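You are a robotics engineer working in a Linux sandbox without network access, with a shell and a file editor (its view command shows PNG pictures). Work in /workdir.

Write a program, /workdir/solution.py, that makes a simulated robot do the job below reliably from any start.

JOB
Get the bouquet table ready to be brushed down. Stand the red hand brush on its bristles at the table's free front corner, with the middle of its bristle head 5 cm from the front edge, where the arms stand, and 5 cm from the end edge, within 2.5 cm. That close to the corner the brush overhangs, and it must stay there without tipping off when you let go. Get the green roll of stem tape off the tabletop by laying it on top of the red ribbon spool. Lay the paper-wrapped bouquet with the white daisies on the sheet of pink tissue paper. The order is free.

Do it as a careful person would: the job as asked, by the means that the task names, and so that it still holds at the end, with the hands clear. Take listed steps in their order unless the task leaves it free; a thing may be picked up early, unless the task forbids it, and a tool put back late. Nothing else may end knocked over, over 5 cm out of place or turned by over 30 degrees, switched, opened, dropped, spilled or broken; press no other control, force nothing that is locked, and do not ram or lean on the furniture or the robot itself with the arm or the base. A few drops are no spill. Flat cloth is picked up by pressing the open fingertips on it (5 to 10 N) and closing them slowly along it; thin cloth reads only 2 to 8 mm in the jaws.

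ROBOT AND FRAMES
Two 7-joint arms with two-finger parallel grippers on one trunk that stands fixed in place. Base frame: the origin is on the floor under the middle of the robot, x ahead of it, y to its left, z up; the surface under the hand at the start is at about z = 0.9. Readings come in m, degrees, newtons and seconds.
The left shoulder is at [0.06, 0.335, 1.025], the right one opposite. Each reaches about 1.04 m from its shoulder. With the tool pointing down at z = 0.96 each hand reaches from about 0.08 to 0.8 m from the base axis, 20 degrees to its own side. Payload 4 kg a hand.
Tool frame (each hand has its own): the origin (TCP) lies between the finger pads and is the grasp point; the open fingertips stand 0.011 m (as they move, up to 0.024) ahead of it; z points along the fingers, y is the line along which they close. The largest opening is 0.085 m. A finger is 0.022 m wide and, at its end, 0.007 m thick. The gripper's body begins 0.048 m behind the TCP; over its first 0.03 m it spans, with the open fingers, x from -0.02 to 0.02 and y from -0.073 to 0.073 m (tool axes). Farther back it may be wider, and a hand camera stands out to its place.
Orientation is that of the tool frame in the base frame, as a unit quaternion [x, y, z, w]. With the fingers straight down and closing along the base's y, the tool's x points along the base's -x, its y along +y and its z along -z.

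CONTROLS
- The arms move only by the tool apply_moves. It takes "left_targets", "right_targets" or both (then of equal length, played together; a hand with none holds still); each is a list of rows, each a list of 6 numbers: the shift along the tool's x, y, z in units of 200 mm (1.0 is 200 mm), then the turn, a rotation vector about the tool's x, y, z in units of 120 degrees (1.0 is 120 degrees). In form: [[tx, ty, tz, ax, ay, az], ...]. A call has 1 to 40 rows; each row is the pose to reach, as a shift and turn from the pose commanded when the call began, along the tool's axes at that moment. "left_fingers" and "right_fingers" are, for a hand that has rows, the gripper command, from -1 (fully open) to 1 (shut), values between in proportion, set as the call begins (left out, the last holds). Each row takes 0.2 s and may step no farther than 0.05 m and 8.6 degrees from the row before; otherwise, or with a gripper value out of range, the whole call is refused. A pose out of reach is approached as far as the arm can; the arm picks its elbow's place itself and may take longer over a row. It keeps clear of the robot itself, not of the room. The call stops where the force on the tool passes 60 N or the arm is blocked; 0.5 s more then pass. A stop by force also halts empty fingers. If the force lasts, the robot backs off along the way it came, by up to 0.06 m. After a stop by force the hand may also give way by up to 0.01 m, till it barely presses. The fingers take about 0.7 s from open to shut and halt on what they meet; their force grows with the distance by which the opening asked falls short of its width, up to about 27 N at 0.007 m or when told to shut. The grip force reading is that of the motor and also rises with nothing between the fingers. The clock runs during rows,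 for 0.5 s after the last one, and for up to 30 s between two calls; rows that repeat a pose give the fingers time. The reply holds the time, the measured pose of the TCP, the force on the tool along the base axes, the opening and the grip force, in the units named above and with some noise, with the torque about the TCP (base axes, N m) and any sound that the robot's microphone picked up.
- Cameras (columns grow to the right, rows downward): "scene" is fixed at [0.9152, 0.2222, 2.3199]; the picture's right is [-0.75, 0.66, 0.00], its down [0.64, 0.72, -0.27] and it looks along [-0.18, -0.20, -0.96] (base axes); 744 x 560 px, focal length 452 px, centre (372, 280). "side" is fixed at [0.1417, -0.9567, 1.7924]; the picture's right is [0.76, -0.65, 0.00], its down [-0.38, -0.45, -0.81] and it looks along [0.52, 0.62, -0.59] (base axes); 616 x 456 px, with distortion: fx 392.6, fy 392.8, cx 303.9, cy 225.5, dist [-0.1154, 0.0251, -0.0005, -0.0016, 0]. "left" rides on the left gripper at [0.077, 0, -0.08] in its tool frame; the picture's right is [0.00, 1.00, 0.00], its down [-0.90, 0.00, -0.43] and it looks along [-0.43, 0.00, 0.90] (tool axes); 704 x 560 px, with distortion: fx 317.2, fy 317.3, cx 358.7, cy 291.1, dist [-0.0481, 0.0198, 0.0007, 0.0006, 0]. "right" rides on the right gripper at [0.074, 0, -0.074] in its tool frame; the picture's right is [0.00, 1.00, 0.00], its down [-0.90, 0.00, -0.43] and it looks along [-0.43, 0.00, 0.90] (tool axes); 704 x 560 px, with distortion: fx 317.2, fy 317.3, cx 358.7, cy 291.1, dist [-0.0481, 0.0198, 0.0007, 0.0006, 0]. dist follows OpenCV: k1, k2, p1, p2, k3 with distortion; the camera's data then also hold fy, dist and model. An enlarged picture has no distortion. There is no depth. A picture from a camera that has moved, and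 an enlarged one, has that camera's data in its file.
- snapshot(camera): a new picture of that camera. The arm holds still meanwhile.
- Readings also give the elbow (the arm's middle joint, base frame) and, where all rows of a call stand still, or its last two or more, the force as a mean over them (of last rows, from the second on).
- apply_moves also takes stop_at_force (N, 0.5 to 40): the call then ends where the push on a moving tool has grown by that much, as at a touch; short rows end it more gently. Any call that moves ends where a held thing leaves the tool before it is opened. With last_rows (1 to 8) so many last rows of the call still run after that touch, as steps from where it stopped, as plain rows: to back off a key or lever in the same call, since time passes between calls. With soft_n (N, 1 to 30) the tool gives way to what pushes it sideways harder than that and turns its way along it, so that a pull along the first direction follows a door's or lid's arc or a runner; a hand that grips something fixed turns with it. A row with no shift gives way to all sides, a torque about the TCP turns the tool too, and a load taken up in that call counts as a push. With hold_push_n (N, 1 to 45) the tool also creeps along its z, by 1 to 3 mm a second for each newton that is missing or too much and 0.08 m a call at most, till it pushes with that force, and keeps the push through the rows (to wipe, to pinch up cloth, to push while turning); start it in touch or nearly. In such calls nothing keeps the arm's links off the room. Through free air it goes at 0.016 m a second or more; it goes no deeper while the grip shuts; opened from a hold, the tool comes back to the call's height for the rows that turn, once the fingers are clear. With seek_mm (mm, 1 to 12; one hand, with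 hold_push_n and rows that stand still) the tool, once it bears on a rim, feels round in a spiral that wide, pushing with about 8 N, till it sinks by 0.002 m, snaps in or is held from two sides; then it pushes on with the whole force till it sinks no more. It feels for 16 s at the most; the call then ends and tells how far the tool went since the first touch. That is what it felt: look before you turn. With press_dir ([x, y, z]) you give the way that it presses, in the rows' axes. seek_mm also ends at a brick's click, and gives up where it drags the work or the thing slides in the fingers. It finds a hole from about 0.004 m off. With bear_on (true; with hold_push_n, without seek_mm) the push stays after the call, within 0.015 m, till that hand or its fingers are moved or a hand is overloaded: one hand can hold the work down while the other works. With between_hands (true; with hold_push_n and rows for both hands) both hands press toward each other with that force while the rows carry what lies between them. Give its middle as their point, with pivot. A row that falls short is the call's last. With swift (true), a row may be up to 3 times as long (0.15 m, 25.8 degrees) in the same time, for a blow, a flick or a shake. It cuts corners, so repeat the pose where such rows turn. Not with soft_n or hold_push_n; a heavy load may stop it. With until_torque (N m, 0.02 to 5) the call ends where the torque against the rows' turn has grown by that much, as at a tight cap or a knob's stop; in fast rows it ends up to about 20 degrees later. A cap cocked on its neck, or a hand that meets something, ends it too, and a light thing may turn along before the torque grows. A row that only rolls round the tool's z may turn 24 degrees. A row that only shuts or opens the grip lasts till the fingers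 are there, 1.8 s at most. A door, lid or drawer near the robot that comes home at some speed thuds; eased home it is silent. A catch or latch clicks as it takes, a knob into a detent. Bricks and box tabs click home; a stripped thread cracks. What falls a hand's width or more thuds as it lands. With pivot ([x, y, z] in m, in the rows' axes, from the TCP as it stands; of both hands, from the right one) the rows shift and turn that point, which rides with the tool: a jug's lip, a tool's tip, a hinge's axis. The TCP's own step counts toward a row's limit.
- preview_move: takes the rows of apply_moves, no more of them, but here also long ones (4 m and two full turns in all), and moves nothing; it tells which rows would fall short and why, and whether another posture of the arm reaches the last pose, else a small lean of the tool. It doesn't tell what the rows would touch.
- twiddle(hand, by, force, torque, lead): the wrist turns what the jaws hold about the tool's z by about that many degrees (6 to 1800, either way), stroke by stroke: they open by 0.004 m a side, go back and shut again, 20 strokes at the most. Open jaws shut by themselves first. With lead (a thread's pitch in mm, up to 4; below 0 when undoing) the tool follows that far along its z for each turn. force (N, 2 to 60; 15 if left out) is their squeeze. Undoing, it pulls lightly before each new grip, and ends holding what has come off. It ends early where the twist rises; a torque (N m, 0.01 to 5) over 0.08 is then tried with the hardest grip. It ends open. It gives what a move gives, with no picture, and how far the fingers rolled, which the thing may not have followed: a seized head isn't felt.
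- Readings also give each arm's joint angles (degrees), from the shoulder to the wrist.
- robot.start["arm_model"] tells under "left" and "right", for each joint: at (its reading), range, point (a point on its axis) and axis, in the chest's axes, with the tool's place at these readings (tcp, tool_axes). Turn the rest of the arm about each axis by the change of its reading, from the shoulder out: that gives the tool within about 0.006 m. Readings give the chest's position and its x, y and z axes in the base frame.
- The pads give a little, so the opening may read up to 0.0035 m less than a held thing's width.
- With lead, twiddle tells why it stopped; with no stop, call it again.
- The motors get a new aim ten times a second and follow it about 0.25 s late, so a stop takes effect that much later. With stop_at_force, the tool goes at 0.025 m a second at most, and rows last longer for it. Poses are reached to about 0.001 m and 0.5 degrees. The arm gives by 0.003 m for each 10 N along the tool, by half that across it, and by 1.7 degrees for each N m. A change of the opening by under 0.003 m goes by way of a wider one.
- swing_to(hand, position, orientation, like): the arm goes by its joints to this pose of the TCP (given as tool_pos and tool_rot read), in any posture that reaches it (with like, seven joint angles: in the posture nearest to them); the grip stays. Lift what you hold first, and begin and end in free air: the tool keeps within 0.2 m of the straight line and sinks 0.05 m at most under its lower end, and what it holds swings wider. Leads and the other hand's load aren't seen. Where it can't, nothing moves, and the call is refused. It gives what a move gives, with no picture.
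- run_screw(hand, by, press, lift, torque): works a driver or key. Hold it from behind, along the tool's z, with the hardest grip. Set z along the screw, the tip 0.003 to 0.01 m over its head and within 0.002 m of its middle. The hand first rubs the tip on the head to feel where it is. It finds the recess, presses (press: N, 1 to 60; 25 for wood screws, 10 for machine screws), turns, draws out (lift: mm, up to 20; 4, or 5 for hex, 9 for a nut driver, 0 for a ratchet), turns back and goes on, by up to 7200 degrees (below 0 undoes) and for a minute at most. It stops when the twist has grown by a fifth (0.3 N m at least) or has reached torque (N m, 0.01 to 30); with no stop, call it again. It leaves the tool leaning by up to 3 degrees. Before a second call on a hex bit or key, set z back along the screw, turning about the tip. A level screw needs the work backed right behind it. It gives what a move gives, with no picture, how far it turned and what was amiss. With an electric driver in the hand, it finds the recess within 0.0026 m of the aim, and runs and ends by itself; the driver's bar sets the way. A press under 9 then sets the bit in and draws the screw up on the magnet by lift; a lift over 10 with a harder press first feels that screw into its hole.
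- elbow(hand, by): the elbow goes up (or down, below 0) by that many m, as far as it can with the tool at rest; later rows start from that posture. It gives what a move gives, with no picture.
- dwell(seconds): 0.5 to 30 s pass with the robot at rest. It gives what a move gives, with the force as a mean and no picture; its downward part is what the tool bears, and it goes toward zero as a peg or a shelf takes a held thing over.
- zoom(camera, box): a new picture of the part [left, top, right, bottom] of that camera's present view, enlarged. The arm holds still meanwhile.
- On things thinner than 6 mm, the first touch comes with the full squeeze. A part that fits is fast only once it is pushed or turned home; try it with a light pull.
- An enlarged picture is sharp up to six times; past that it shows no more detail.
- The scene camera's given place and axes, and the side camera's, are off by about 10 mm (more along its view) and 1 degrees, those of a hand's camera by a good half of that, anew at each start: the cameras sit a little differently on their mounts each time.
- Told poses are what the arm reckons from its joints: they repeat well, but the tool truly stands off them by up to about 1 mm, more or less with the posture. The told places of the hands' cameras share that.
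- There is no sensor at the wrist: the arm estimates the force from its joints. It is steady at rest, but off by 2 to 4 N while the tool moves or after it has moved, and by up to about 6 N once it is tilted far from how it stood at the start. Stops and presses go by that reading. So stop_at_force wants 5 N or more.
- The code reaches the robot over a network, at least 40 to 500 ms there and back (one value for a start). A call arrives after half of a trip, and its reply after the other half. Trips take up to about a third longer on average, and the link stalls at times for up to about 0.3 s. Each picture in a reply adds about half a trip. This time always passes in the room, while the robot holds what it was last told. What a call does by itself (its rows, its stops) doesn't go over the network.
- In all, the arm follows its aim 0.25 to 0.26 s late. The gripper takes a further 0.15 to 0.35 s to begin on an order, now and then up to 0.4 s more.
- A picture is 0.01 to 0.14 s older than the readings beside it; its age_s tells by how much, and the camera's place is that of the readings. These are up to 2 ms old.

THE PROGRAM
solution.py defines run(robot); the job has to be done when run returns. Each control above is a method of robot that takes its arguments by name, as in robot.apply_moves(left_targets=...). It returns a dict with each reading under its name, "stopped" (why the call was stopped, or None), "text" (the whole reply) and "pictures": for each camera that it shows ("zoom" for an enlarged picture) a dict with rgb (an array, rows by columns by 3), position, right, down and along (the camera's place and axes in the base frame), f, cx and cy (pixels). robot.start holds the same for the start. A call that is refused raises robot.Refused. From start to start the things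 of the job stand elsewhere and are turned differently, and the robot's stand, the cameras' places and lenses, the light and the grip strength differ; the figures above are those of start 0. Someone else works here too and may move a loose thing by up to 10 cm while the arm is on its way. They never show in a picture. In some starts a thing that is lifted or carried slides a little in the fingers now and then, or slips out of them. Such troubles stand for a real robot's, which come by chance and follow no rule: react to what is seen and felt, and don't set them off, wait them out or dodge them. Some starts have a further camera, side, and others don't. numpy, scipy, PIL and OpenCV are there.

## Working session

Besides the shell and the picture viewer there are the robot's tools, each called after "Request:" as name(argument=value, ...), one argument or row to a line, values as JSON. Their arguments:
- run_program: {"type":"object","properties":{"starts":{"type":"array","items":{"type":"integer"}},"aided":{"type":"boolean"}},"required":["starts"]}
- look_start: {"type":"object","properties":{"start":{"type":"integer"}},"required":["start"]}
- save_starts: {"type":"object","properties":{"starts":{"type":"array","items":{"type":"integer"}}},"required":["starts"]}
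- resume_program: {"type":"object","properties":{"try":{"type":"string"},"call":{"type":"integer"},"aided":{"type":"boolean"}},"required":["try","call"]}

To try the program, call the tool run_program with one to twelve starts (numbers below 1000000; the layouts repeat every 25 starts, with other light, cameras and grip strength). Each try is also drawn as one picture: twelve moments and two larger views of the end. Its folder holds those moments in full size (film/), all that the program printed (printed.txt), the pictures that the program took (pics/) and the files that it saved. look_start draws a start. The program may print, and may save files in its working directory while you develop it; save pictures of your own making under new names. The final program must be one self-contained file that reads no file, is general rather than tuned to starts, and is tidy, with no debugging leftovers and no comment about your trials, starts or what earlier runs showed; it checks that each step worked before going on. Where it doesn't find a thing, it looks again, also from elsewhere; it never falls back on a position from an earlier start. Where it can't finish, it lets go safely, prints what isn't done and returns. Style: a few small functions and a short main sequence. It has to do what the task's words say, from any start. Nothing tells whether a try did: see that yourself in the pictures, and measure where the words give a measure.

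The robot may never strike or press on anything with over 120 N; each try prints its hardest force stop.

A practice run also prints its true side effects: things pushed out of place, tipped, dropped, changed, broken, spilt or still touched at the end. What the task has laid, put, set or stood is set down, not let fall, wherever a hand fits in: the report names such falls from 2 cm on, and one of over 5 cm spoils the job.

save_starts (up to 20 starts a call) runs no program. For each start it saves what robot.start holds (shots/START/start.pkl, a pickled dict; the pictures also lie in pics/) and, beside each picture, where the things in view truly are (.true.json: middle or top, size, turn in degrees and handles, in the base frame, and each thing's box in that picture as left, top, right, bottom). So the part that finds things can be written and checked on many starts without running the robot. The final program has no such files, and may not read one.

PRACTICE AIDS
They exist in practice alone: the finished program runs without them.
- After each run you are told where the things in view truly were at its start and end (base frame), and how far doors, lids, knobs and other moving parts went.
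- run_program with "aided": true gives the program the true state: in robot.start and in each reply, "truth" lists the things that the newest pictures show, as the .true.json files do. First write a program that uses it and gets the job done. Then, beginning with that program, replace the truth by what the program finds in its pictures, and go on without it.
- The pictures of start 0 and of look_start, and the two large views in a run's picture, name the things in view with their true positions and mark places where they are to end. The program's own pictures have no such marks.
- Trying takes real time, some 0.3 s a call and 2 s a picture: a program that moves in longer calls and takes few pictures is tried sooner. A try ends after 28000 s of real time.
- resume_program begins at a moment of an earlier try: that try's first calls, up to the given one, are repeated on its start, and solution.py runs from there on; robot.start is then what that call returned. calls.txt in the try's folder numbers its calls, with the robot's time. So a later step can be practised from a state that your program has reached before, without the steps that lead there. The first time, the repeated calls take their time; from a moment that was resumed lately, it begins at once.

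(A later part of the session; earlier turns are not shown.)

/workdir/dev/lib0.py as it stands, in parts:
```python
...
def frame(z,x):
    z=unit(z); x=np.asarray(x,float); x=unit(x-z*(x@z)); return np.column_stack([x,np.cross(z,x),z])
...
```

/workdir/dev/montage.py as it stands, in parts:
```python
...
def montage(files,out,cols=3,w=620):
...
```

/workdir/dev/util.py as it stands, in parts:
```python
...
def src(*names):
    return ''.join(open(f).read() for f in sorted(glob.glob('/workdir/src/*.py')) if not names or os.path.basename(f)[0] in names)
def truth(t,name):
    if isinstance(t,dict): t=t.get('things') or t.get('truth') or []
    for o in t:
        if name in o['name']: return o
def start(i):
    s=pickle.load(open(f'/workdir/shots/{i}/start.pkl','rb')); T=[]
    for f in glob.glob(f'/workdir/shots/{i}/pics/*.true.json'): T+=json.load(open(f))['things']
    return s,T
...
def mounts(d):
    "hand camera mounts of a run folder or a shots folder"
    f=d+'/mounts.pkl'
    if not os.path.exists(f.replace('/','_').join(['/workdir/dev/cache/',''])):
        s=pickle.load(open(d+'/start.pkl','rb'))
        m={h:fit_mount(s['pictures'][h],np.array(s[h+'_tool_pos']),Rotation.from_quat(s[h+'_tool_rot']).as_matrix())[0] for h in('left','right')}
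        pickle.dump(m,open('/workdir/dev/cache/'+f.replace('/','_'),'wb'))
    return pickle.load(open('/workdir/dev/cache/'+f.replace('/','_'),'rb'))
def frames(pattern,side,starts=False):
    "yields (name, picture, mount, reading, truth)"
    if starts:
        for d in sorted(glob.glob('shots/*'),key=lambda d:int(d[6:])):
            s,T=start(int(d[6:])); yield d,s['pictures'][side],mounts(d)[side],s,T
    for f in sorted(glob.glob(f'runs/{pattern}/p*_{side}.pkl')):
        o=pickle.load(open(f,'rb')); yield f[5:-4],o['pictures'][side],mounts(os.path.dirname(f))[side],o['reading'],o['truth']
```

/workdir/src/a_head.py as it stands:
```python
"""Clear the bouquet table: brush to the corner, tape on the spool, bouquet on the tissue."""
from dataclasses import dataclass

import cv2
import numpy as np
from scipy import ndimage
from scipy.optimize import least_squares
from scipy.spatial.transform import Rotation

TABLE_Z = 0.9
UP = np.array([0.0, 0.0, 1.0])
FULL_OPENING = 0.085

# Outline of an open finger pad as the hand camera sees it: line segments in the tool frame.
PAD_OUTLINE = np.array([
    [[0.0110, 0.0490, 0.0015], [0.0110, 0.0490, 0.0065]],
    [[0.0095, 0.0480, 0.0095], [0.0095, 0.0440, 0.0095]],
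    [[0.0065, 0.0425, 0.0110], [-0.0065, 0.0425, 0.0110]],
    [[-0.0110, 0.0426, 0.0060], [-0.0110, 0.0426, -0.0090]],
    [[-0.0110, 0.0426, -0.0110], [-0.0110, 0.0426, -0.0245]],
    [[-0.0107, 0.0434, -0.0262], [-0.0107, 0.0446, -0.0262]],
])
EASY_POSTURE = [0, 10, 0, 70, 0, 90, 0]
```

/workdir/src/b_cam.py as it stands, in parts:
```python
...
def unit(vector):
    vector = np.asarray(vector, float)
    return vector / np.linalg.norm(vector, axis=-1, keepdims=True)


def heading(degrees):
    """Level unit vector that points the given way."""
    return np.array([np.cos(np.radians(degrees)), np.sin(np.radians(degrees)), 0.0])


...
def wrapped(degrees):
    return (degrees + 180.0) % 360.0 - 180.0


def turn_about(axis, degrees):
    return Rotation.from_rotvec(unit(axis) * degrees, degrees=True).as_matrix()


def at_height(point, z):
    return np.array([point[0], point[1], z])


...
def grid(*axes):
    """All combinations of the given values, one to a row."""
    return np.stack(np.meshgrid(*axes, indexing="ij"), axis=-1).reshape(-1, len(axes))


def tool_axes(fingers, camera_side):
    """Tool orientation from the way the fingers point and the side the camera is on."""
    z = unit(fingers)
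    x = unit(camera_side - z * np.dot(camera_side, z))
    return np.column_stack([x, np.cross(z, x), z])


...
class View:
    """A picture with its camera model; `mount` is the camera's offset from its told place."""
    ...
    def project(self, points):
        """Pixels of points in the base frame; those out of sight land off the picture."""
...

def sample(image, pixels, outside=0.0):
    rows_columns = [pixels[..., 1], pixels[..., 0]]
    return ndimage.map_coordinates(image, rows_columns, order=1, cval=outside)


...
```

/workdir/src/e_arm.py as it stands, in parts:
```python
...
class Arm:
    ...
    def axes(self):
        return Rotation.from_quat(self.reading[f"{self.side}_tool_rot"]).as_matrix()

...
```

View /workdir/pics/brush.png

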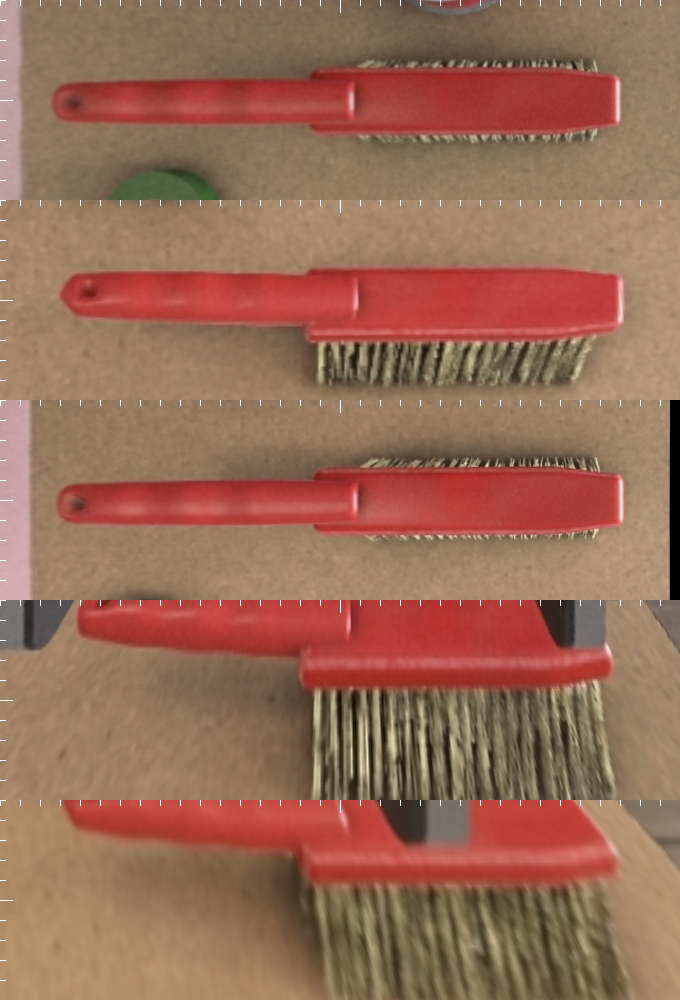

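View /workdir/pics/face.png

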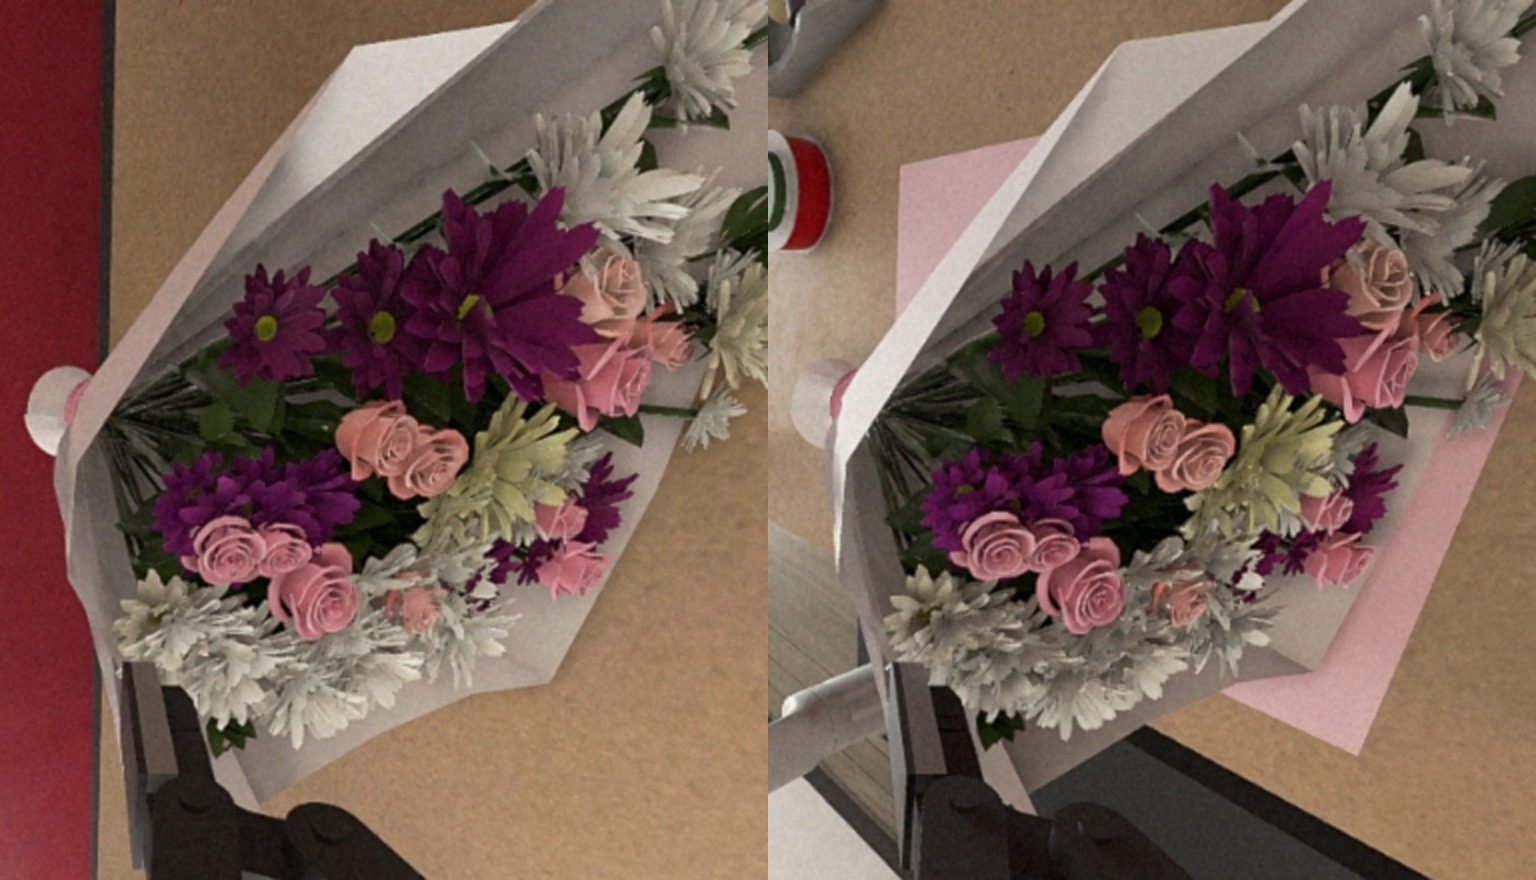

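```bash
cd /workdir; python3 - <<'E'
s=open('src/b_cam.py').read()
s=s.replace('''def sample(image''','''class Sight(View):
    """A hand camera's picture, sorted into colours; each is a map from 0 (not that colour) to 1."""

    def __init__(self, picture, mount, position, axes, opening):
        super().__init__(picture, mount)
        self.clear = np.ones(self.rgb.shape[:2], np.float32)
        finger = FINGER_HULL + [0.0, opening / 2, 0.0]
        for part in (finger, finger * [1, -1, 1], PALM_HULL):
            pixels = self.project(part @ axes.T + position).astype(np.int32)
            cv2.fillConvexPoly(self.clear, cv2.convexHull(pixels), 0.0)

        r, g, b = cv2.split(np.log(cv2.GaussianBlur(self.rgb.astype(np.float32), (0, 0), 1.0) + 8))
        light = np.maximum(r, g)
        redness, warmth, light = self.balanced(np.dstack([r - g, g - b, light]))
        self.red = ramp(redness, 0.35, 0.7)
        self.green = ramp(redness, 0.08, -0.08) * ramp(warmth, 0.05, 0.15)
        self.white = ramp(redness + warmth, 0.3, 0.15) * ramp(light, -0.7, -0.35)
        self.wood = ramp(redness + warmth, 0.23, 0.33) * ramp(warmth, 0.08, 0.14) * (1 - self.red)
        self.tissue = ramp(redness - warmth, 0.07, 0.15) * (1 - self.red) * ramp(light, -0.7, -0.35)
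        self.purple = ramp(redness, 0.3, 0.5) * ramp(-warmth - 0.5 * redness, -0.1, 0.05)
        self.pink = ramp(redness, 0.26, 0.38) * ramp(redness, 1.2, 0.95) * (1 - self.purple)
        self.pale = ramp(redness, 0.17, 0.1) * ramp(light, -1.4, -1.0)
        self.dark = ramp(redness, 0.3, 0.15) * ramp(light, -1.0, -1.4)

    def balanced(self, tones):
        """Take out the camera's colour cast and exposure, judged by the tabletop where that shows."""
        some = tones[self.clear > 0][::7]
        some = some[some[:, 2] > WOOD_TONE[2] - 0.8]
        wood = WOOD_TONE
        for reach in (0.09, 0.07, 0.05):
            alike = np.linalg.norm(some[:, :2] - wood[:2], axis=1) < reach
            if alike.sum() > 1000:
                wood = np.median(some[alike], axis=0)
        return cv2.split((tones - wood + [WOOD_TONE[0], WOOD_TONE[1], 0.0]).astype(np.float32))


def ramp(values, zero_at, one_at):
    return np.clip((values - zero_at) / (one_at - zero_at), 0.0, 1.0)


def sample(image''')
open('src/b_cam.py','w').write(s)
E
cat >> src/a_head.py <<'E'
# What hides the view: a finger, measured from its pad's face, and the palm (tool frame).
FINGER_HULL = np.array([[0.013, -0.002, 0.025], [-0.013, -0.002, 0.025], [0.013, 0.014, 0.025],
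                        [-0.013, -0.002, -0.027], [0.02, 0.06, -0.03], [0.02, 0.07, -0.06]])
PALM_HULL = np.array([[-0.008, 0.12, -0.016], [-0.008, -0.12, -0.016],
                      [-0.008, 0.12, -0.07], [-0.008, -0.12, -0.07]])
WOOD_TONE = np.array([0.19, 0.22, 5.1])  # the tabletop: log(R/G), log(G/B), log(R)
E
cat > src/c_find.py <<'E'


# ---------------------------------------------------------------- finding things

@dataclass
class Place:
    """Where a thing is: a point of it, the way it points and how well it matched the picture."""
    point: np.ndarray
    turn: float = 0.0
    score: float = 0.0

    def at(self, offsets):
        """Points given in the thing's own axes, in the base frame."""
        return self.point + np.asarray(offsets, float) @ turn_about(UP, self.turn).T


def best_match(sight, colour, shape, z, turns, middle, half_span, cell):
    """Slide a level outline over a top view of one colour and return where it fits best."""
    ticks = np.arange(-half_span, half_span, cell)
    ground = grid(middle[0] + ticks, middle[1] + ticks, [z]).reshape(len(ticks), len(ticks), 3)
    pixels = sight.project(ground).astype(np.float32)
    clear = cv2.remap(sight.clear, pixels, None, cv2.INTER_LINEAR)
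    top = cv2.remap(colour, pixels, None, cv2.INTER_LINEAR) * clear

    half = int((shape.radius + 3 * shape.edge) / cell)
    x, y = np.mgrid[-half:half + 1, -half:half + 1] * cell
    best = Place(at_height(middle, z), score=-1.0)
    for turn in turns:
        c, s, _ = heading(turn)
        depth = shape.depth(c * x + s * y, c * y - s * x) / shape.edge
        weight = (depth * np.exp(-depth ** 2 / 2)).astype(np.float32)
        score = 0.0
        for side, evidence in ((np.maximum(weight, 0), 2 * top - clear), (np.maximum(-weight, 0), clear - 2 * top)):
            side /= side.sum()
            agrees, seen = (cv2.filter2D(m, -1, side, borderType=cv2.BORDER_CONSTANT) for m in (evidence, clear))
            score = score + 0.5 * agrees / np.maximum(seen, 0.6)
        peak = np.unravel_index(score.argmax(), score.shape)
        if score[peak] > best.score:
            best = Place(ground[peak], float(wrapped(turn)), float(score[peak]))
    return best


def find_shape(sight, colour, shape, z):
    """A level shape of one colour at height z, searched coarsely and then finely; None if it isn't there."""
    cell = 0.8 * shape.edge
    half_span = min(0.7, 0.1 + shape.radius + 1.3 * (sight.eye[2] - z))
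    rough = best_match(sight, colour, shape, z, shape.turns, sight.eye, half_span, cell)
    turns = rough.turn + np.arange(-3.0, 3.1) if len(shape.turns) > 1 else shape.turns
    place = best_match(sight, colour, shape, z, turns, rough.point, shape.radius + 6 * shape.edge, cell / 4)
    return place if place.score >= shape.least_score else None
E
cat > src/a_things.py <<'E'


@dataclass
class Shape:
    """A level outline; depth(along, across) is how far a point lies inside it."""
    depth: object
    radius: float
    edge: float
    least_score: float
    turns: range = range(1)


def inside_box(along, across, first, last, half_width):
    return np.minimum(np.minimum(along - first, last - along), half_width - np.abs(across))


TAPE = Shape(lambda u, v: 0.0095 - np.abs(np.hypot(u, v) - 0.024), 0.033, 0.004, -1)
SPOOL = Shape(lambda u, v: 0.05 - np.hypot(u, v), 0.05, 0.005, -1)
BRUSH = Shape(lambda u, v: np.maximum(inside_box(u, v, -0.078, 0.079, 0.0175),
                                      inside_box(u, v, -0.205, 0.0, 0.012)), 0.205, 0.005, -1, range(0, 360, 5))
TISSUE = Shape(lambda u, v: inside_box(u, v, -0.2, 0.2, 0.16), 0.26, 0.012, -1, range(0, 180, 5))
CORNER = Shape(lambda u, v: np.minimum(u, -v), 0.22, 0.01, -1, range(-15, 16, 5))
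E
cat >> dev/util.py <<'E'
def sight(fr,side):
    n,pic,m,rd,T=fr
    return Sight(pic,m,np.array(rd[side+'_tool_pos']),Rotation.from_quat(rd[side+'_tool_rot']).as_matrix(),rd[side+'_grip_width'])
E
cat > dev/tflat.py <<'E'
exec(open('dev/util.py').read()); exec(src('a','b','c'))
for S in (TAPE,SPOOL,BRUSH,TISSUE,CORNER): S.least_score=-1
for fr in frames(sys.argv[1],'left',len(sys.argv)>2):
    n,T=fr[0],fr[4]; s=sight(fr,'left'); t0=time.time()
    C=lambda k:np.array(truth(T,k)['centre']); o=f'{n[-16:-5] if "_" in n else n} z{fr[3]["left_tool_pos"][2]:.2f}'
    b=truth(T,'brush')
    for k,S,col,z,tp,ty in (('B',BRUSH,s.red,b['centre'][2]+.023,C('brush')+.063*heading(b['yaw']),b['yaw']),('T',TAPE,s.green,C('stem tape')[2]+.004,C('stem tape'),None),('S',SPOOL,s.white,.94,C('spool'),None),('C',CORNER,np.maximum(s.wood,s.tissue),.9,C('table')+[-.425,.91,0],0),('P',TISSUE,s.tissue,.9,C('tissue'),90)):
        p=find_shape(s,col,S,z); e=(p.point-tp)[:2]*1000
        o+=f' |{k} {p.score:.2f} '+(f'{e[0]:.0f},{e[1]:.0f}'+(f',{wrapped(p.turn-ty):.0f}' if ty is not None else '') if abs(e).max()<30 else 'X')
    print(o)
print(time.time()-t0)
E
python3 dev/tflat.py '005_start[58]' 1
```

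```text
shots/0 z1.15 |B 0.83 X |T 0.87 -2,-1 |S 0.94 -2,-1 |C 0.99 -0,0,0 |P 0.37 X
shots/1 z1.18 |B 0.76 -4,-4,2 |T 0.97 2,1 |S 0.96 4,1 |C 0.80 3,2,0 |P 0.78 2,5,0
shots/2 z1.24 |B 0.63 X |T 0.97 1,2 |S 0.96 2,4 |C 0.92 -2,6,0 |P 0.99 2,4,0
shots/3 z1.15 |B 0.94 -4,-4,1 |T 0.92 -0,0 |S 0.97 -1,0 |C 0.89 X |P 0.65 1,1,1
shots/4 z1.22 |B 0.92 -4,-3,2 |T 0.96 2,1 |S 0.95 2,3 |C 0.99 1,4,0 |P 0.80 2,4,1
shots/5 z1.17 |B 0.93 -2,-4,1 |T 0.95 -1,1 |S 0.96 -1,-0 |C 0.90 X |P 0.73 -2,2,0
shots/6 z1.21 |B 0.91 -3,-5,2 |T 0.97 2,1 |S 0.97 1,1 |C 0.95 -0,3,0 |P 0.69 1,3,0
shots/7 z1.15 |B 0.95 -2,-4,1 |T 0.91 -1,-0 |S 0.91 -1,-2 |C 0.88 X |P 0.47 X
shots/8 z1.14 |B 0.94 -1,-6,0 |T 0.29 3,4 |S 0.96 -0,-2 |C 0.89 X |P 0.46 X
shots/9 z1.15 |B 0.93 -2,-6,1 |T 0.95 -0,-0 |S 0.95 1,-0 |C 0.89 X |P 0.58 X
shots/10 z1.14 |B 0.81 X |T 0.98 -1,1 |S 0.89 -3,2 |C 0.98 -4,3,0 |P 0.36 10,10,4
shots/11 z1.15 |B 0.96 -3,-5,0 |T 0.82 -4,-4 |S 0.93 -2,-2 |C 0.89 X |P 0.39 X
shots/12 z1.15 |B 0.90 -2,-7,1 |T 0.87 2,1 |S 0.95 -0,0 |C 0.92 X |P 0.61 1,1,1
start5/p002 z1.33 |B 0.94 4,-3,0 |T 0.85 6,1 |S 0.95 5,-2 |C 0.98 5,4,0 |P 0.83 6,2,0
start5/p006 z1.10 |B 0.95 1,-2,0 |T 0.60 4,4 |S 0.84 -0,3 |C 0.88 2,-21,0 |P 0.36 6,5,1
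start5/p009 z1.01 |B 0.95 1,-4,0 |T 0.30 X |S 0.29 X |C 0.85 X |P 0.18 X
start5/p015 z0.99 |B 0.57 9,-23,-180 |T 0.29 X |S 0.36 X |C 0.74 -3,3,1 |P 0.17 X
start5/p020 z1.10 |B 0.95 2,-2,0 |T 0.74 -2,16 |S 0.34 X |C 0.87 -0,7,0 |P 0.24 X
start5/p022 z1.33 |B 0.93 9,-3,-1 |T 0.85 6,0 |S 0.94 5,-2 |C 0.80 2,2,1 |P 0.85 5,0,-1
start5/p024 z1.02 |B 0.26 X |T 0.98 1,-2 |S 0.28 X |C 0.57 X |P 0.38 X
start5/p026 z0.95 |B 0.16 X |T 0.96 -1,-2 |S 0.36 X |C 0.36 X |P 0.20 X
start5/p031 z1.01 |B 0.26 X |T 0.89 -0,-1 |S 0.97 1,-1 |C 0.61 X |P 0.24 X
start5/p033 z0.97 |B 0.21 X |T 0.87 -1,-1 |S 0.45 -1,-0 |C 0.38 X |P 0.18 X
start5/p037 z1.06 |B 0.40 X |T 0.97 1,-1 |S 0.97 3,-1 |C 0.39 X |P 0.34 1,2,-1
start5/p039 z1.33 |B 0.93 8,-2,-1 |T 0.81 5,-1 |S 0.93 6,-2 |C 0.80 2,2,1 |P 0.84 7,1,0
start5/p054 z1.31 |B 0.60 X |T 0.92 -0,-3 |S 0.88 -0,-3 |C 0.66 X |P 0.57 3,-5,1
start5/p060 z1.31 |B 0.60 X |T 0.92 -0,-3 |S 0.88 -0,-4 |C 0.62 X |P 0.55 2,-5,1
start8/p002 z1.33 |B 0.92 -2,-1,0 |T 0.92 -1,4 |S 0.93 -3,3 |C 0.98 -2,8,0 |P 0.99 -4,4,0
start8/p006 z1.10 |B 0.94 -2,-4,0 |T 0.28 X |S 0.97 -3,0 |C 0.85 -1,-20,0 |P 0.37 X
start8/p009 z1.01 |B 0.94 -1,-4,0 |T 0.30 X |S 0.37 X |C 0.84 X |P 0.17 X
start8/p015 z0.99 |B 0.44 -7,-0,2 |T 0.17 X |S 0.43 X |C 0.94 -2,2,0 |P 0.21 X
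start8/p019 z1.12 |B 0.96 -4,-5,1 |T 0.72 -2,-2 |S 0.34 X |C 0.98 -3,3,0 |P 0.25 8,8,4
start8/p021 z1.33 |B 0.91 -1,-1,0 |T 0.92 -1,4 |S 0.93 -3,2 |C 0.98 -2,6,0 |P 0.99 -4,4,0
start8/p023 z1.10 |B 0.95 -1,-4,0 |T 0.28 13,29 |S 0.54 -4,-0 |C 0.82 -2,-0,0 |P 0.33 2,3,1
start8/p026 z1.01 |B 0.94 -1,-4,0 |T 0.30 X |S 0.43 X |C 0.84 X |P 0.17 X
start8/p032 z0.99 |B 0.57 X |T 0.28 X |S 0.46 X |C 0.71 -4,2,1 |P 0.17 X
start8/p037 z1.10 |B 0.94 1,-5,0 |T 0.75 -3,-4 |S 0.49 X |C 0.85 -2,4,0 |P 0.24 X
start8/p039 z1.33 |B 0.93 -1,7,0 |T 0.92 -2,4 |S 0.93 -3,2 |C 0.85 -5,4,1 |P 0.99 -3,5,0
start8/p041 z1.02 |B 0.33 -5,2,2 |T 0.98 -2,2 |S 0.50 X |C 0.64 X |P 0.31 X
start8/p043 z0.95 |B 0.16 X |T 0.92 -1,1 |S 0.28 X |C 0.50 X |P 0.13 8,11,3
start8/p048 z1.01 |B 0.27 X |T 0.91 -0,2 |S 0.96 -0,1 |C 0.61 X |P 0.23 X
start8/p050 z0.97 |B 0.23 X |T 0.89 -1,1 |S 0.59 -2,2 |C 0.40 X |P 0.14 X
start8/p054 z1.06 |B 0.39 X |T 0.97 -1,1 |S 0.97 0,2 |C 0.39 X |P 0.27 -11,11,-4
start8/p056 z1.33 |B 0.93 0,6,-1 |T 0.92 -3,2 |S 0.93 -2,2 |C 0.85 -3,6,0 |P 0.99 -4,2,0
start8/p071 z1.31 |B 0.61 X |T 0.96 2,2 |S 0.90 1,1 |C 0.62 X |P 0.52 2,2,0
start8/p077 z1.31 |B 0.62 X |T 0.96 2,1 |S 0.90 0,1 |C 0.63 X |P 0.51 2,2,0
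2.2009119987487793
```

```bash
cd /workdir; cat > dev/fitb.py <<'E'
exec(open('dev/util.py').read()); exec(src('a','b','c'))
from scipy.optimize import minimize
V=[]
for st in (0,5,8,9):
    F=list(frames(f'005_start{st}','right'))
    for k in (0,1,2,3):
        t=truth(F[k][4],'daisy'); V.append((sight(F[k],'right'),Place(at_height(t['centre'],.9),t['yaw']+90),1.0))
m3=mounts('shots/3')['right']; s3,T3=start(3); c0=View(s3['pictures']['right']); R0=Rotation.from_quat(s3['right_tool_rot']).as_matrix()
for f in ['runs/002_start3/r03_right.pkl','runs/002_start3/r04_right.pkl','runs/003_start3/r02_right.pkl','runs/004_start3/r02_right.pkl','runs/004_start3/r03_right.pkl']:
    pic=pickle.load(open(f,'rb'))['pictures']['right']; c=View(pic); Q=c.axes.T@c0.axes
    V.append((Sight(pic,m3,c.eye+Q@(np.array(s3['right_tool_pos'])-c0.eye),Q@R0,.085 if '002' in f else .05 if '003' in f else .026),Place(np.array([.826,-.509,.9]),0),2.0))
init=dict(purple=[(278,325,52),(378,320,55),(500,290,90),(205,495,45),(295,495,48)],
pink=[(228,548,36),(285,548,27),(315,598,42),(378,440,40),(432,462,35),(603,288,40),(600,380,45),(562,518,24),(573,568,30)],
pale=[(175,625,50),(255,660,50),(340,680,55),(520,470,55),(610,180,60),(705,50,55)],dark=[(170,420,45),(260,420,28)])
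ring=np.array([heading(a)[:2] for a in range(0,360,30)]); disc=np.r_[[[0,0]],ring[::2]*.4,ring*.8]
def ev(col,c,r,pat):
    tot=w=0
    for s,pl,k in V:
        P=pl.at(c); d=unit(P-s.eye); a=unit(np.cross(d,[0,0.01,1])); uv=s.project(P+r*pat@np.array([a,np.cross(d,a)]))
        cl=sample(s.clear,uv); tot+=k*(sample(getattr(s,col),uv)*cl).sum(); w+=k*cl.sum()
    return tot/max(w,1)
s,pl,_=V[1]; out={}
for col,L in init.items():
    for x,y,r in L:
        uv=np.array([[320+x/2,y/2]]); n=cv2.undistortPoints(uv.reshape(-1,1,2),np.array([[s.focal[0],0,s.centre[0]],[0,s.focal[1],s.centre[1]],[0,0,1]]),s.distortion).ravel()
        ray=np.r_[n,1]@s.axes
        sc=lambda c,R: ev(col,c,R,disc)-0.35*ev(col,c,R,ring*1.3)
        ds=np.arange(.17,.42 if col!='dark' else .5,.005); rr=lambda d:r/2/317*d/np.sqrt(1+n@n)
        d=ds[np.argmax([sc(s.eye+ray*d-pl.point,rr(d)) for d in ds])]; c=s.eye+ray*d-pl.point; R=rr(d)
        c1=minimize(lambda q:-sc(q,R)+((q-c)**2).sum()*100,c,method='Nelder-Mead',options=dict(initial_simplex=np.r_[[c],c+np.eye(3)*.005],xatol=3e-4,fatol=1e-3)).x
        print(col,c1.round(3),round(R,3),round(ev(col,c1,R,disc),2),round(np.linalg.norm(c1-c),3)); out.setdefault(col,[]).append([*c1.round(3).tolist(),round(R,3)])
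pickle.dump(out,open('dev/blooms.pkl','wb'))
ims=[]
for k in (0,1,3,17,18,7):
    s,pl,_=V[k]; im=s.rgb[...,::-1].copy()
    if k==7: im=(np.dstack([s.purple+s.pale*.6,s.pale*.6+s.dark*.4,s.pink+s.pale*.6+s.purple*.4]).clip(0,1)*255*(.3+.7*s.clear[...,None])).astype(np.uint8)
    for col,L in out.items():
        for *c,r in L:
            P=pl.at(c); cv2.circle(im,tuple(s.project(P).astype(int)),int(r*317/((P-s.eye)@s.axes[2])),dict(purple=(255,255,0),pink=(0,255,0),pale=(0,0,255),dark=(0,255,255))[col],1,cv2.LINE_AA)
    ims.append(im)
sys.path.append('dev'); from montage import montage; montage(ims,'pics/m.png',3,520)
E
python3 dev/fitb.py
```

```text
purple [-0.139 -0.056  0.184] 0.016 0.82 0.003
purple [-0.172 -0.052  0.163] 0.015 0.79 0.014
purple [-0.18  -0.066  0.13 ] 0.023 0.93 0.005
purple [-0.13   0.004  0.21 ] 0.016 0.79 0.003
purple [-0.151  0.002  0.172] 0.017 0.82 0.009
pink [-0.14   0.022  0.201] 0.013 0.82 0.002
pink [-0.151  0.027  0.182] 0.01 0.95 0.003
pink [-0.157  0.04   0.167] 0.015 0.94 0.008
pink [-0.161 -0.018  0.147] 0.013 0.82 0.005
pink [-0.171 -0.011  0.137] 0.012 0.77 0.013
pink [-0.199 -0.053  0.031] 0.012 0.88 0.027
pink [-0.204 -0.038  0.07 ] 0.012 0.92 0.006
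pink [-0.205  0.021  0.055] 0.008 0.74 0.004
pink [-0.211  0.044  0.041] 0.01 0.91 0.008
pale [-0.126  0.054  0.215] 0.02 1.0 0.005
pale [-0.143  0.077  0.177] 0.021 1.0 0.004
pale [-0.174  0.08   0.16 ] 0.021 0.99 0.005
pale [-0.191 -0.007  0.079] 0.018 0.98 0.007
pale [-0.195 -0.105  0.077] 0.014 0.97 0.005
pale [-0.184 -0.154 -0.015] 0.013 1.0 0.005
dark [-0.054 -0.009  0.151] 0.021 0.26 0.004
dark [-0.167 -0.029  0.214] 0.007 0.45 0.017
```

View /workdir/pics/m.png

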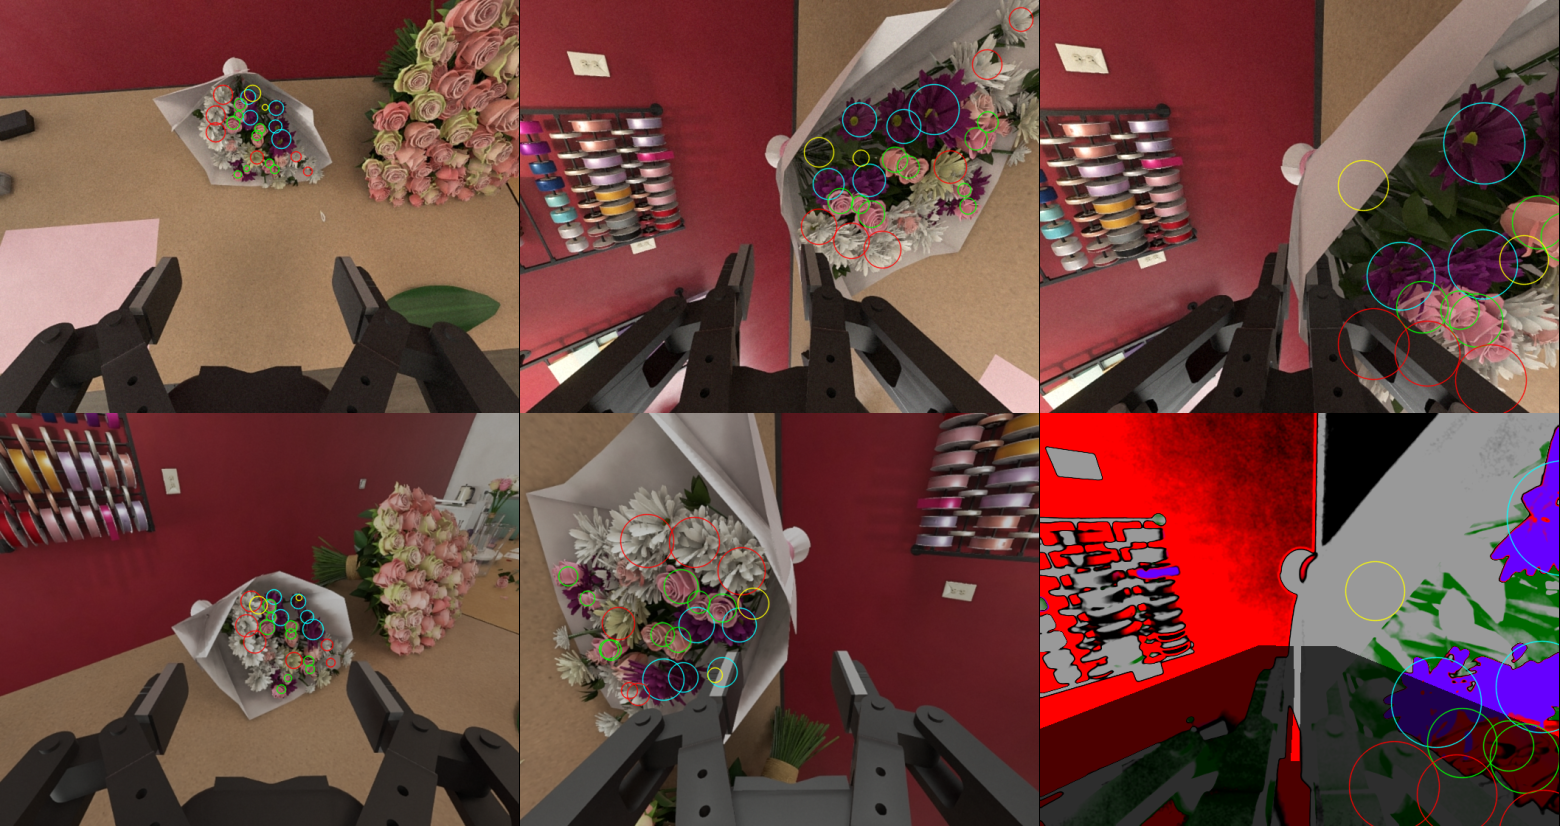

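```bash
cd /workdir; python3 - <<'E'
s=open('src/b_cam.py').read()
s=s.replace("        self.dark = ramp(redness, 0.3, 0.15) * ramp(light, -1.0, -1.4)\n","")
s=s.replace("ramp(light, -1.4, -1.0)","ramp(light, -1.1, -0.7)")
s=s.replace('''        finger = FINGER_HULL + [0.0, opening / 2, 0.0]
        for part in (finger, finger * [1, -1, 1], PALM_HULL):''','''        finger = FINGER_HULLS + [0.0, opening / 2, fingertip_lead(opening)]
        for part in (*finger, *finger * [1, -1, 1], PALM_HULL):''')
s=s.replace('''def tool_axes(''','''def fingertip_lead(opening):
    """How far the fingertips stand ahead of the TCP; they swing forward on their links as they shut."""
    return float(np.sqrt(0.057 ** 2 - (opening / 2 - 0.0055) ** 2) - 0.0325)


def tool_axes(''')
open('src/b_cam.py','w').write(s)
s=open('src/a_head.py').read()
i=s.index('# What hides'); j=s.index('PALM_HULL')
s=s[:i]+'''# What hides the view (tool frame): a finger's pad and links, measured from its tip, and the palm.
FINGER_HULLS = np.array([
    [[0.012, -0.001, 0.002], [-0.012, -0.001, 0.002], [0.012, 0.012, 0.002],
     [-0.012, -0.001, -0.040], [0.012, 0.016, -0.040]],
    [[-0.012, -0.001, -0.038], [0.016, 0.008, -0.034], [0.016, 0.040, -0.038],
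     [0.016, 0.090, -0.075], [-0.020, -0.001, -0.070]],
])
'''+s[j:]
open('src/a_head.py','w').write(s)
s=open('dev/fitb.py').read()
s=s.replace(",(705,50,55)],dark=[(170,420,45),(260,420,28)])","])").replace("t['yaw']+90),1.0)","t['yaw']+90),[1,2,1.5,1][k])").replace("ims=[]","sys.exit()\nims=[]").replace("        print(col,","        str((col,").replace("3)); out.set","3))); out.set")
open('dev/fitb.py','w').write(s)
E
python3 dev/fitb.py; python3 - <<'E'
import pickle
B=pickle.load(open('/workdir/dev/blooms.pkl','rb'))
s='''
# The bouquet's axes: from the table under its middle, x toward the stems, z up.
# Its most telling blooms, by colour, as balls (x, y, z, radius):
BLOOMS = {
'''
for k,L in B.items():
    rows=[', '.join('(%.3f, %.3f, %.3f, %.3f)'%tuple(b) for b in L[i:i+2]) for i in range(0,len(L),2)]
    s+=f'    "{k}": ['+(',\n'+' '*(len(k)+9)).join(rows)+'],\n'
s+='}\nPAPER_GRIP = np.array([-0.0954, 0.0122, 0.2484])  # the top of the wrapping, just inside its rim\nPAPER_SLOPE = 36.0\n'
open('/workdir/src/a_things.py','a').write(s); print(s)
E
cat > src/d_bouq.py <<'E'


def bloom_probes(toward_camera):
    """For each colour, points on its blooms and points just beside them, in the bouquet's axes."""
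    across = unit(np.cross(toward_camera, UP + [0.01, 0.0, 0.0]))
    circle = np.array([heading(a)[:2] for a in range(0, 360, 45)]) @ [across, np.cross(toward_camera, across)]
    for colour, balls in BLOOMS.items():
        balls = np.array(balls)[:, None]
        on, beside = (balls[..., :3] + balls[..., 3:] * pattern
                      for pattern in (np.r_[0.35 * circle[::2], 0.8 * circle], 1.3 * circle))
        yield colour, on.reshape(-1, 3), beside.reshape(-1, 3)


def bouquet_fits(sight, anchors, turn):
    """How well the blooms match for each of these places of the anchor bloom, at one turn."""
    rotation = turn_about(UP, turn)
    toward_camera = unit(sight.eye - anchors.mean(axis=0)) @ rotation
    fits = []
    for colour, *probes in bloom_probes(toward_camera):
        shares = []
        for points in probes:
            pixels = sight.project(anchors[:, None] + (points - ANCHOR_BLOOM) @ rotation.T)
            clear = sample(sight.clear, pixels)
            shares.append((sample(getattr(sight, colour), pixels) * clear).mean(axis=1)
                          / np.maximum(clear.mean(axis=1), 0.4))
        fits.append(np.maximum(shares[0] - 0.35 * shares[1], 0.02) / 0.7)
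    return np.prod(fits, axis=0) ** (1 / len(fits))


def find_bouquet(sight):
    """The wrapped bouquet lying on the table, by the pattern of its blooms; None if it isn't there."""
    ticks = np.arange(-1.0, 1.0, 0.008)
    anchors = grid(sight.eye[0] + ticks, sight.eye[1] + ticks, [TABLE_Z + ANCHOR_BLOOM[2]])
    anchors = anchors[sample(sight.purple * sight.clear, sight.project(anchors)) > 0.5]
    if not len(anchors):
        return None
    turns = np.arange(-180.0, 180.0, 8.0)
    for step in (0.004, 0.002, 0.001, 0.0):
        fits = np.array([bouquet_fits(sight, anchors, turn) for turn in turns])
        which_turn, which_anchor = np.unravel_index(fits.argmax(), fits.shape)
        turn, anchor = turns[which_turn], anchors[which_anchor]
        near = np.arange(-4, 5) * step
        turns, anchors = turn + 750 * near, anchor + grid(near, near, [0.0])
    place = Place(anchor - turn_about(UP, turn) @ ANCHOR_BLOOM, float(wrapped(turn)), float(fits.max()))
    return place if place.score >= LEAST_BOUQUET_SCORE else None
E
cat >> src/a_things.py <<'E'
ANCHOR_BLOOM = np.array(BLOOMS["purple"][2][:3])
LEAST_BOUQUET_SCORE = 0.0
E
cat > dev/tb.py <<'E'
exec(open('dev/util.py').read()); exec(src('a','b','c','d'))
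LEAST_BOUQUET_SCORE=0
last=None
for fr in frames(sys.argv[1],'right',len(sys.argv)>2):
    n,T=fr[0],fr[4]; s=sight(fr,'right'); t0=time.time(); t=truth(T,'daisy')
    tp=Place(at_height(t['centre'],.9),t['yaw']+90); p=find_bouquet(s)
    if n.split('/')[0]!=last: print(); last=n.split('/')[0]; print(last,end=': ')
    print(n.split('/')[1],'None' if p is None else '%.2f %.0f,%.0f,%.0f'%(p.score,*((p.at(PAPER_GRIP)-tp.at(PAPER_GRIP))@turn_about(UP,tp.turn)*1000)[:2],wrapped(p.turn-tp.turn)),end=' | ')
print(time.time()-t0)
E
python3 dev/tb.py '005*' 1
```

```text
# The bouquet's axes: from the table under its middle, x toward the stems, z up.
# Its most telling blooms, by colour, as balls (x, y, z, radius):
BLOOMS = {
    "purple": [(-0.141, -0.056, 0.188, 0.016), (-0.172, -0.052, 0.166, 0.015),
               (-0.180, -0.066, 0.130, 0.023), (-0.130, 0.004, 0.209, 0.016),
               (-0.152, 0.003, 0.172, 0.017)],
    "pink": [(-0.140, 0.021, 0.200, 0.013), (-0.154, 0.027, 0.184, 0.010),
             (-0.155, 0.041, 0.164, 0.015), (-0.161, -0.018, 0.148, 0.013),
             (-0.170, -0.009, 0.134, 0.012), (-0.199, -0.053, 0.031, 0.012),
             (-0.203, -0.038, 0.068, 0.012), (-0.205, 0.021, 0.055, 0.008),
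             (-0.211, 0.044, 0.041, 0.010)],
    "pale": [(-0.126, 0.055, 0.216, 0.020), (-0.144, 0.076, 0.181, 0.020),
             (-0.176, 0.080, 0.161, 0.021), (-0.190, -0.008, 0.082, 0.018),
             (-0.205, -0.102, 0.121, 0.012)],
}
PAPER_GRIP = np.array([-0.0954, 0.0122, 0.2484])  # the top of the wrapping, just inside its rim
PAPER_SLOPE = 36.0


shots: 0 None | 1 0.22 -201,253,36 | 2 0.27 -243,16,-142 | 3 0.44 -235,9,-154 | 4 None | 5 0.34 -251,33,-155 | 6 None | 7 None | 8 None | 9 0.40 -238,36,-162 | 10 0.09 -290,31,-156 | 11 None | 12 0.42 -244,25,-154 | 
005_start0: p041_right 1.05 -6,-0,-0 | p044_right 1.12 1,1,-2 | p046_right 0.97 -1,-5,-6 | p049_right 0.57 -18,42,40 | p052_right 0.62 -13,45,40 | p057_right 0.59 -18,42,42 | p059_right 1.11 2,1,-1 | p063_right 1.07 -1,0,0 | 
005_start5: p041_right 1.03 2,-4,0 | p044_right 1.09 -1,1,0 | p046_right 0.89 1,-7,2 | p049_right 0.42 64,139,20 | p052_right 0.55 -83,123,90 | p057_right 0.66 39,24,-29 | p059_right 1.09 0,-2,-2 | p063_right 1.07 0,-3,-1 | 
005_start8: p058_right 1.08 3,3,1 | p061_right 1.10 2,-1,-0 | p063_right 1.06 -1,3,4 | p066_right 0.48 -71,136,70 | p069_right 0.64 -8,50,41 | p074_right 0.63 50,37,-30 | p076_right 1.11 3,-1,-0 | p080_right 1.08 4,-0,1 | 
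005_start9: p041_right 1.02 1,-6,-0 | p044_right 1.06 -2,-2,0 | p046_right 0.91 -2,-7,-0 | p049_right 0.53 -29,128,51 | p052_right 0.57 -13,45,42 | p057_right 0.54 -36,43,54 | p059_right 1.01 0,-3,0 | p063_right 0.92 1,-8,1 | 0.4073486328125
```

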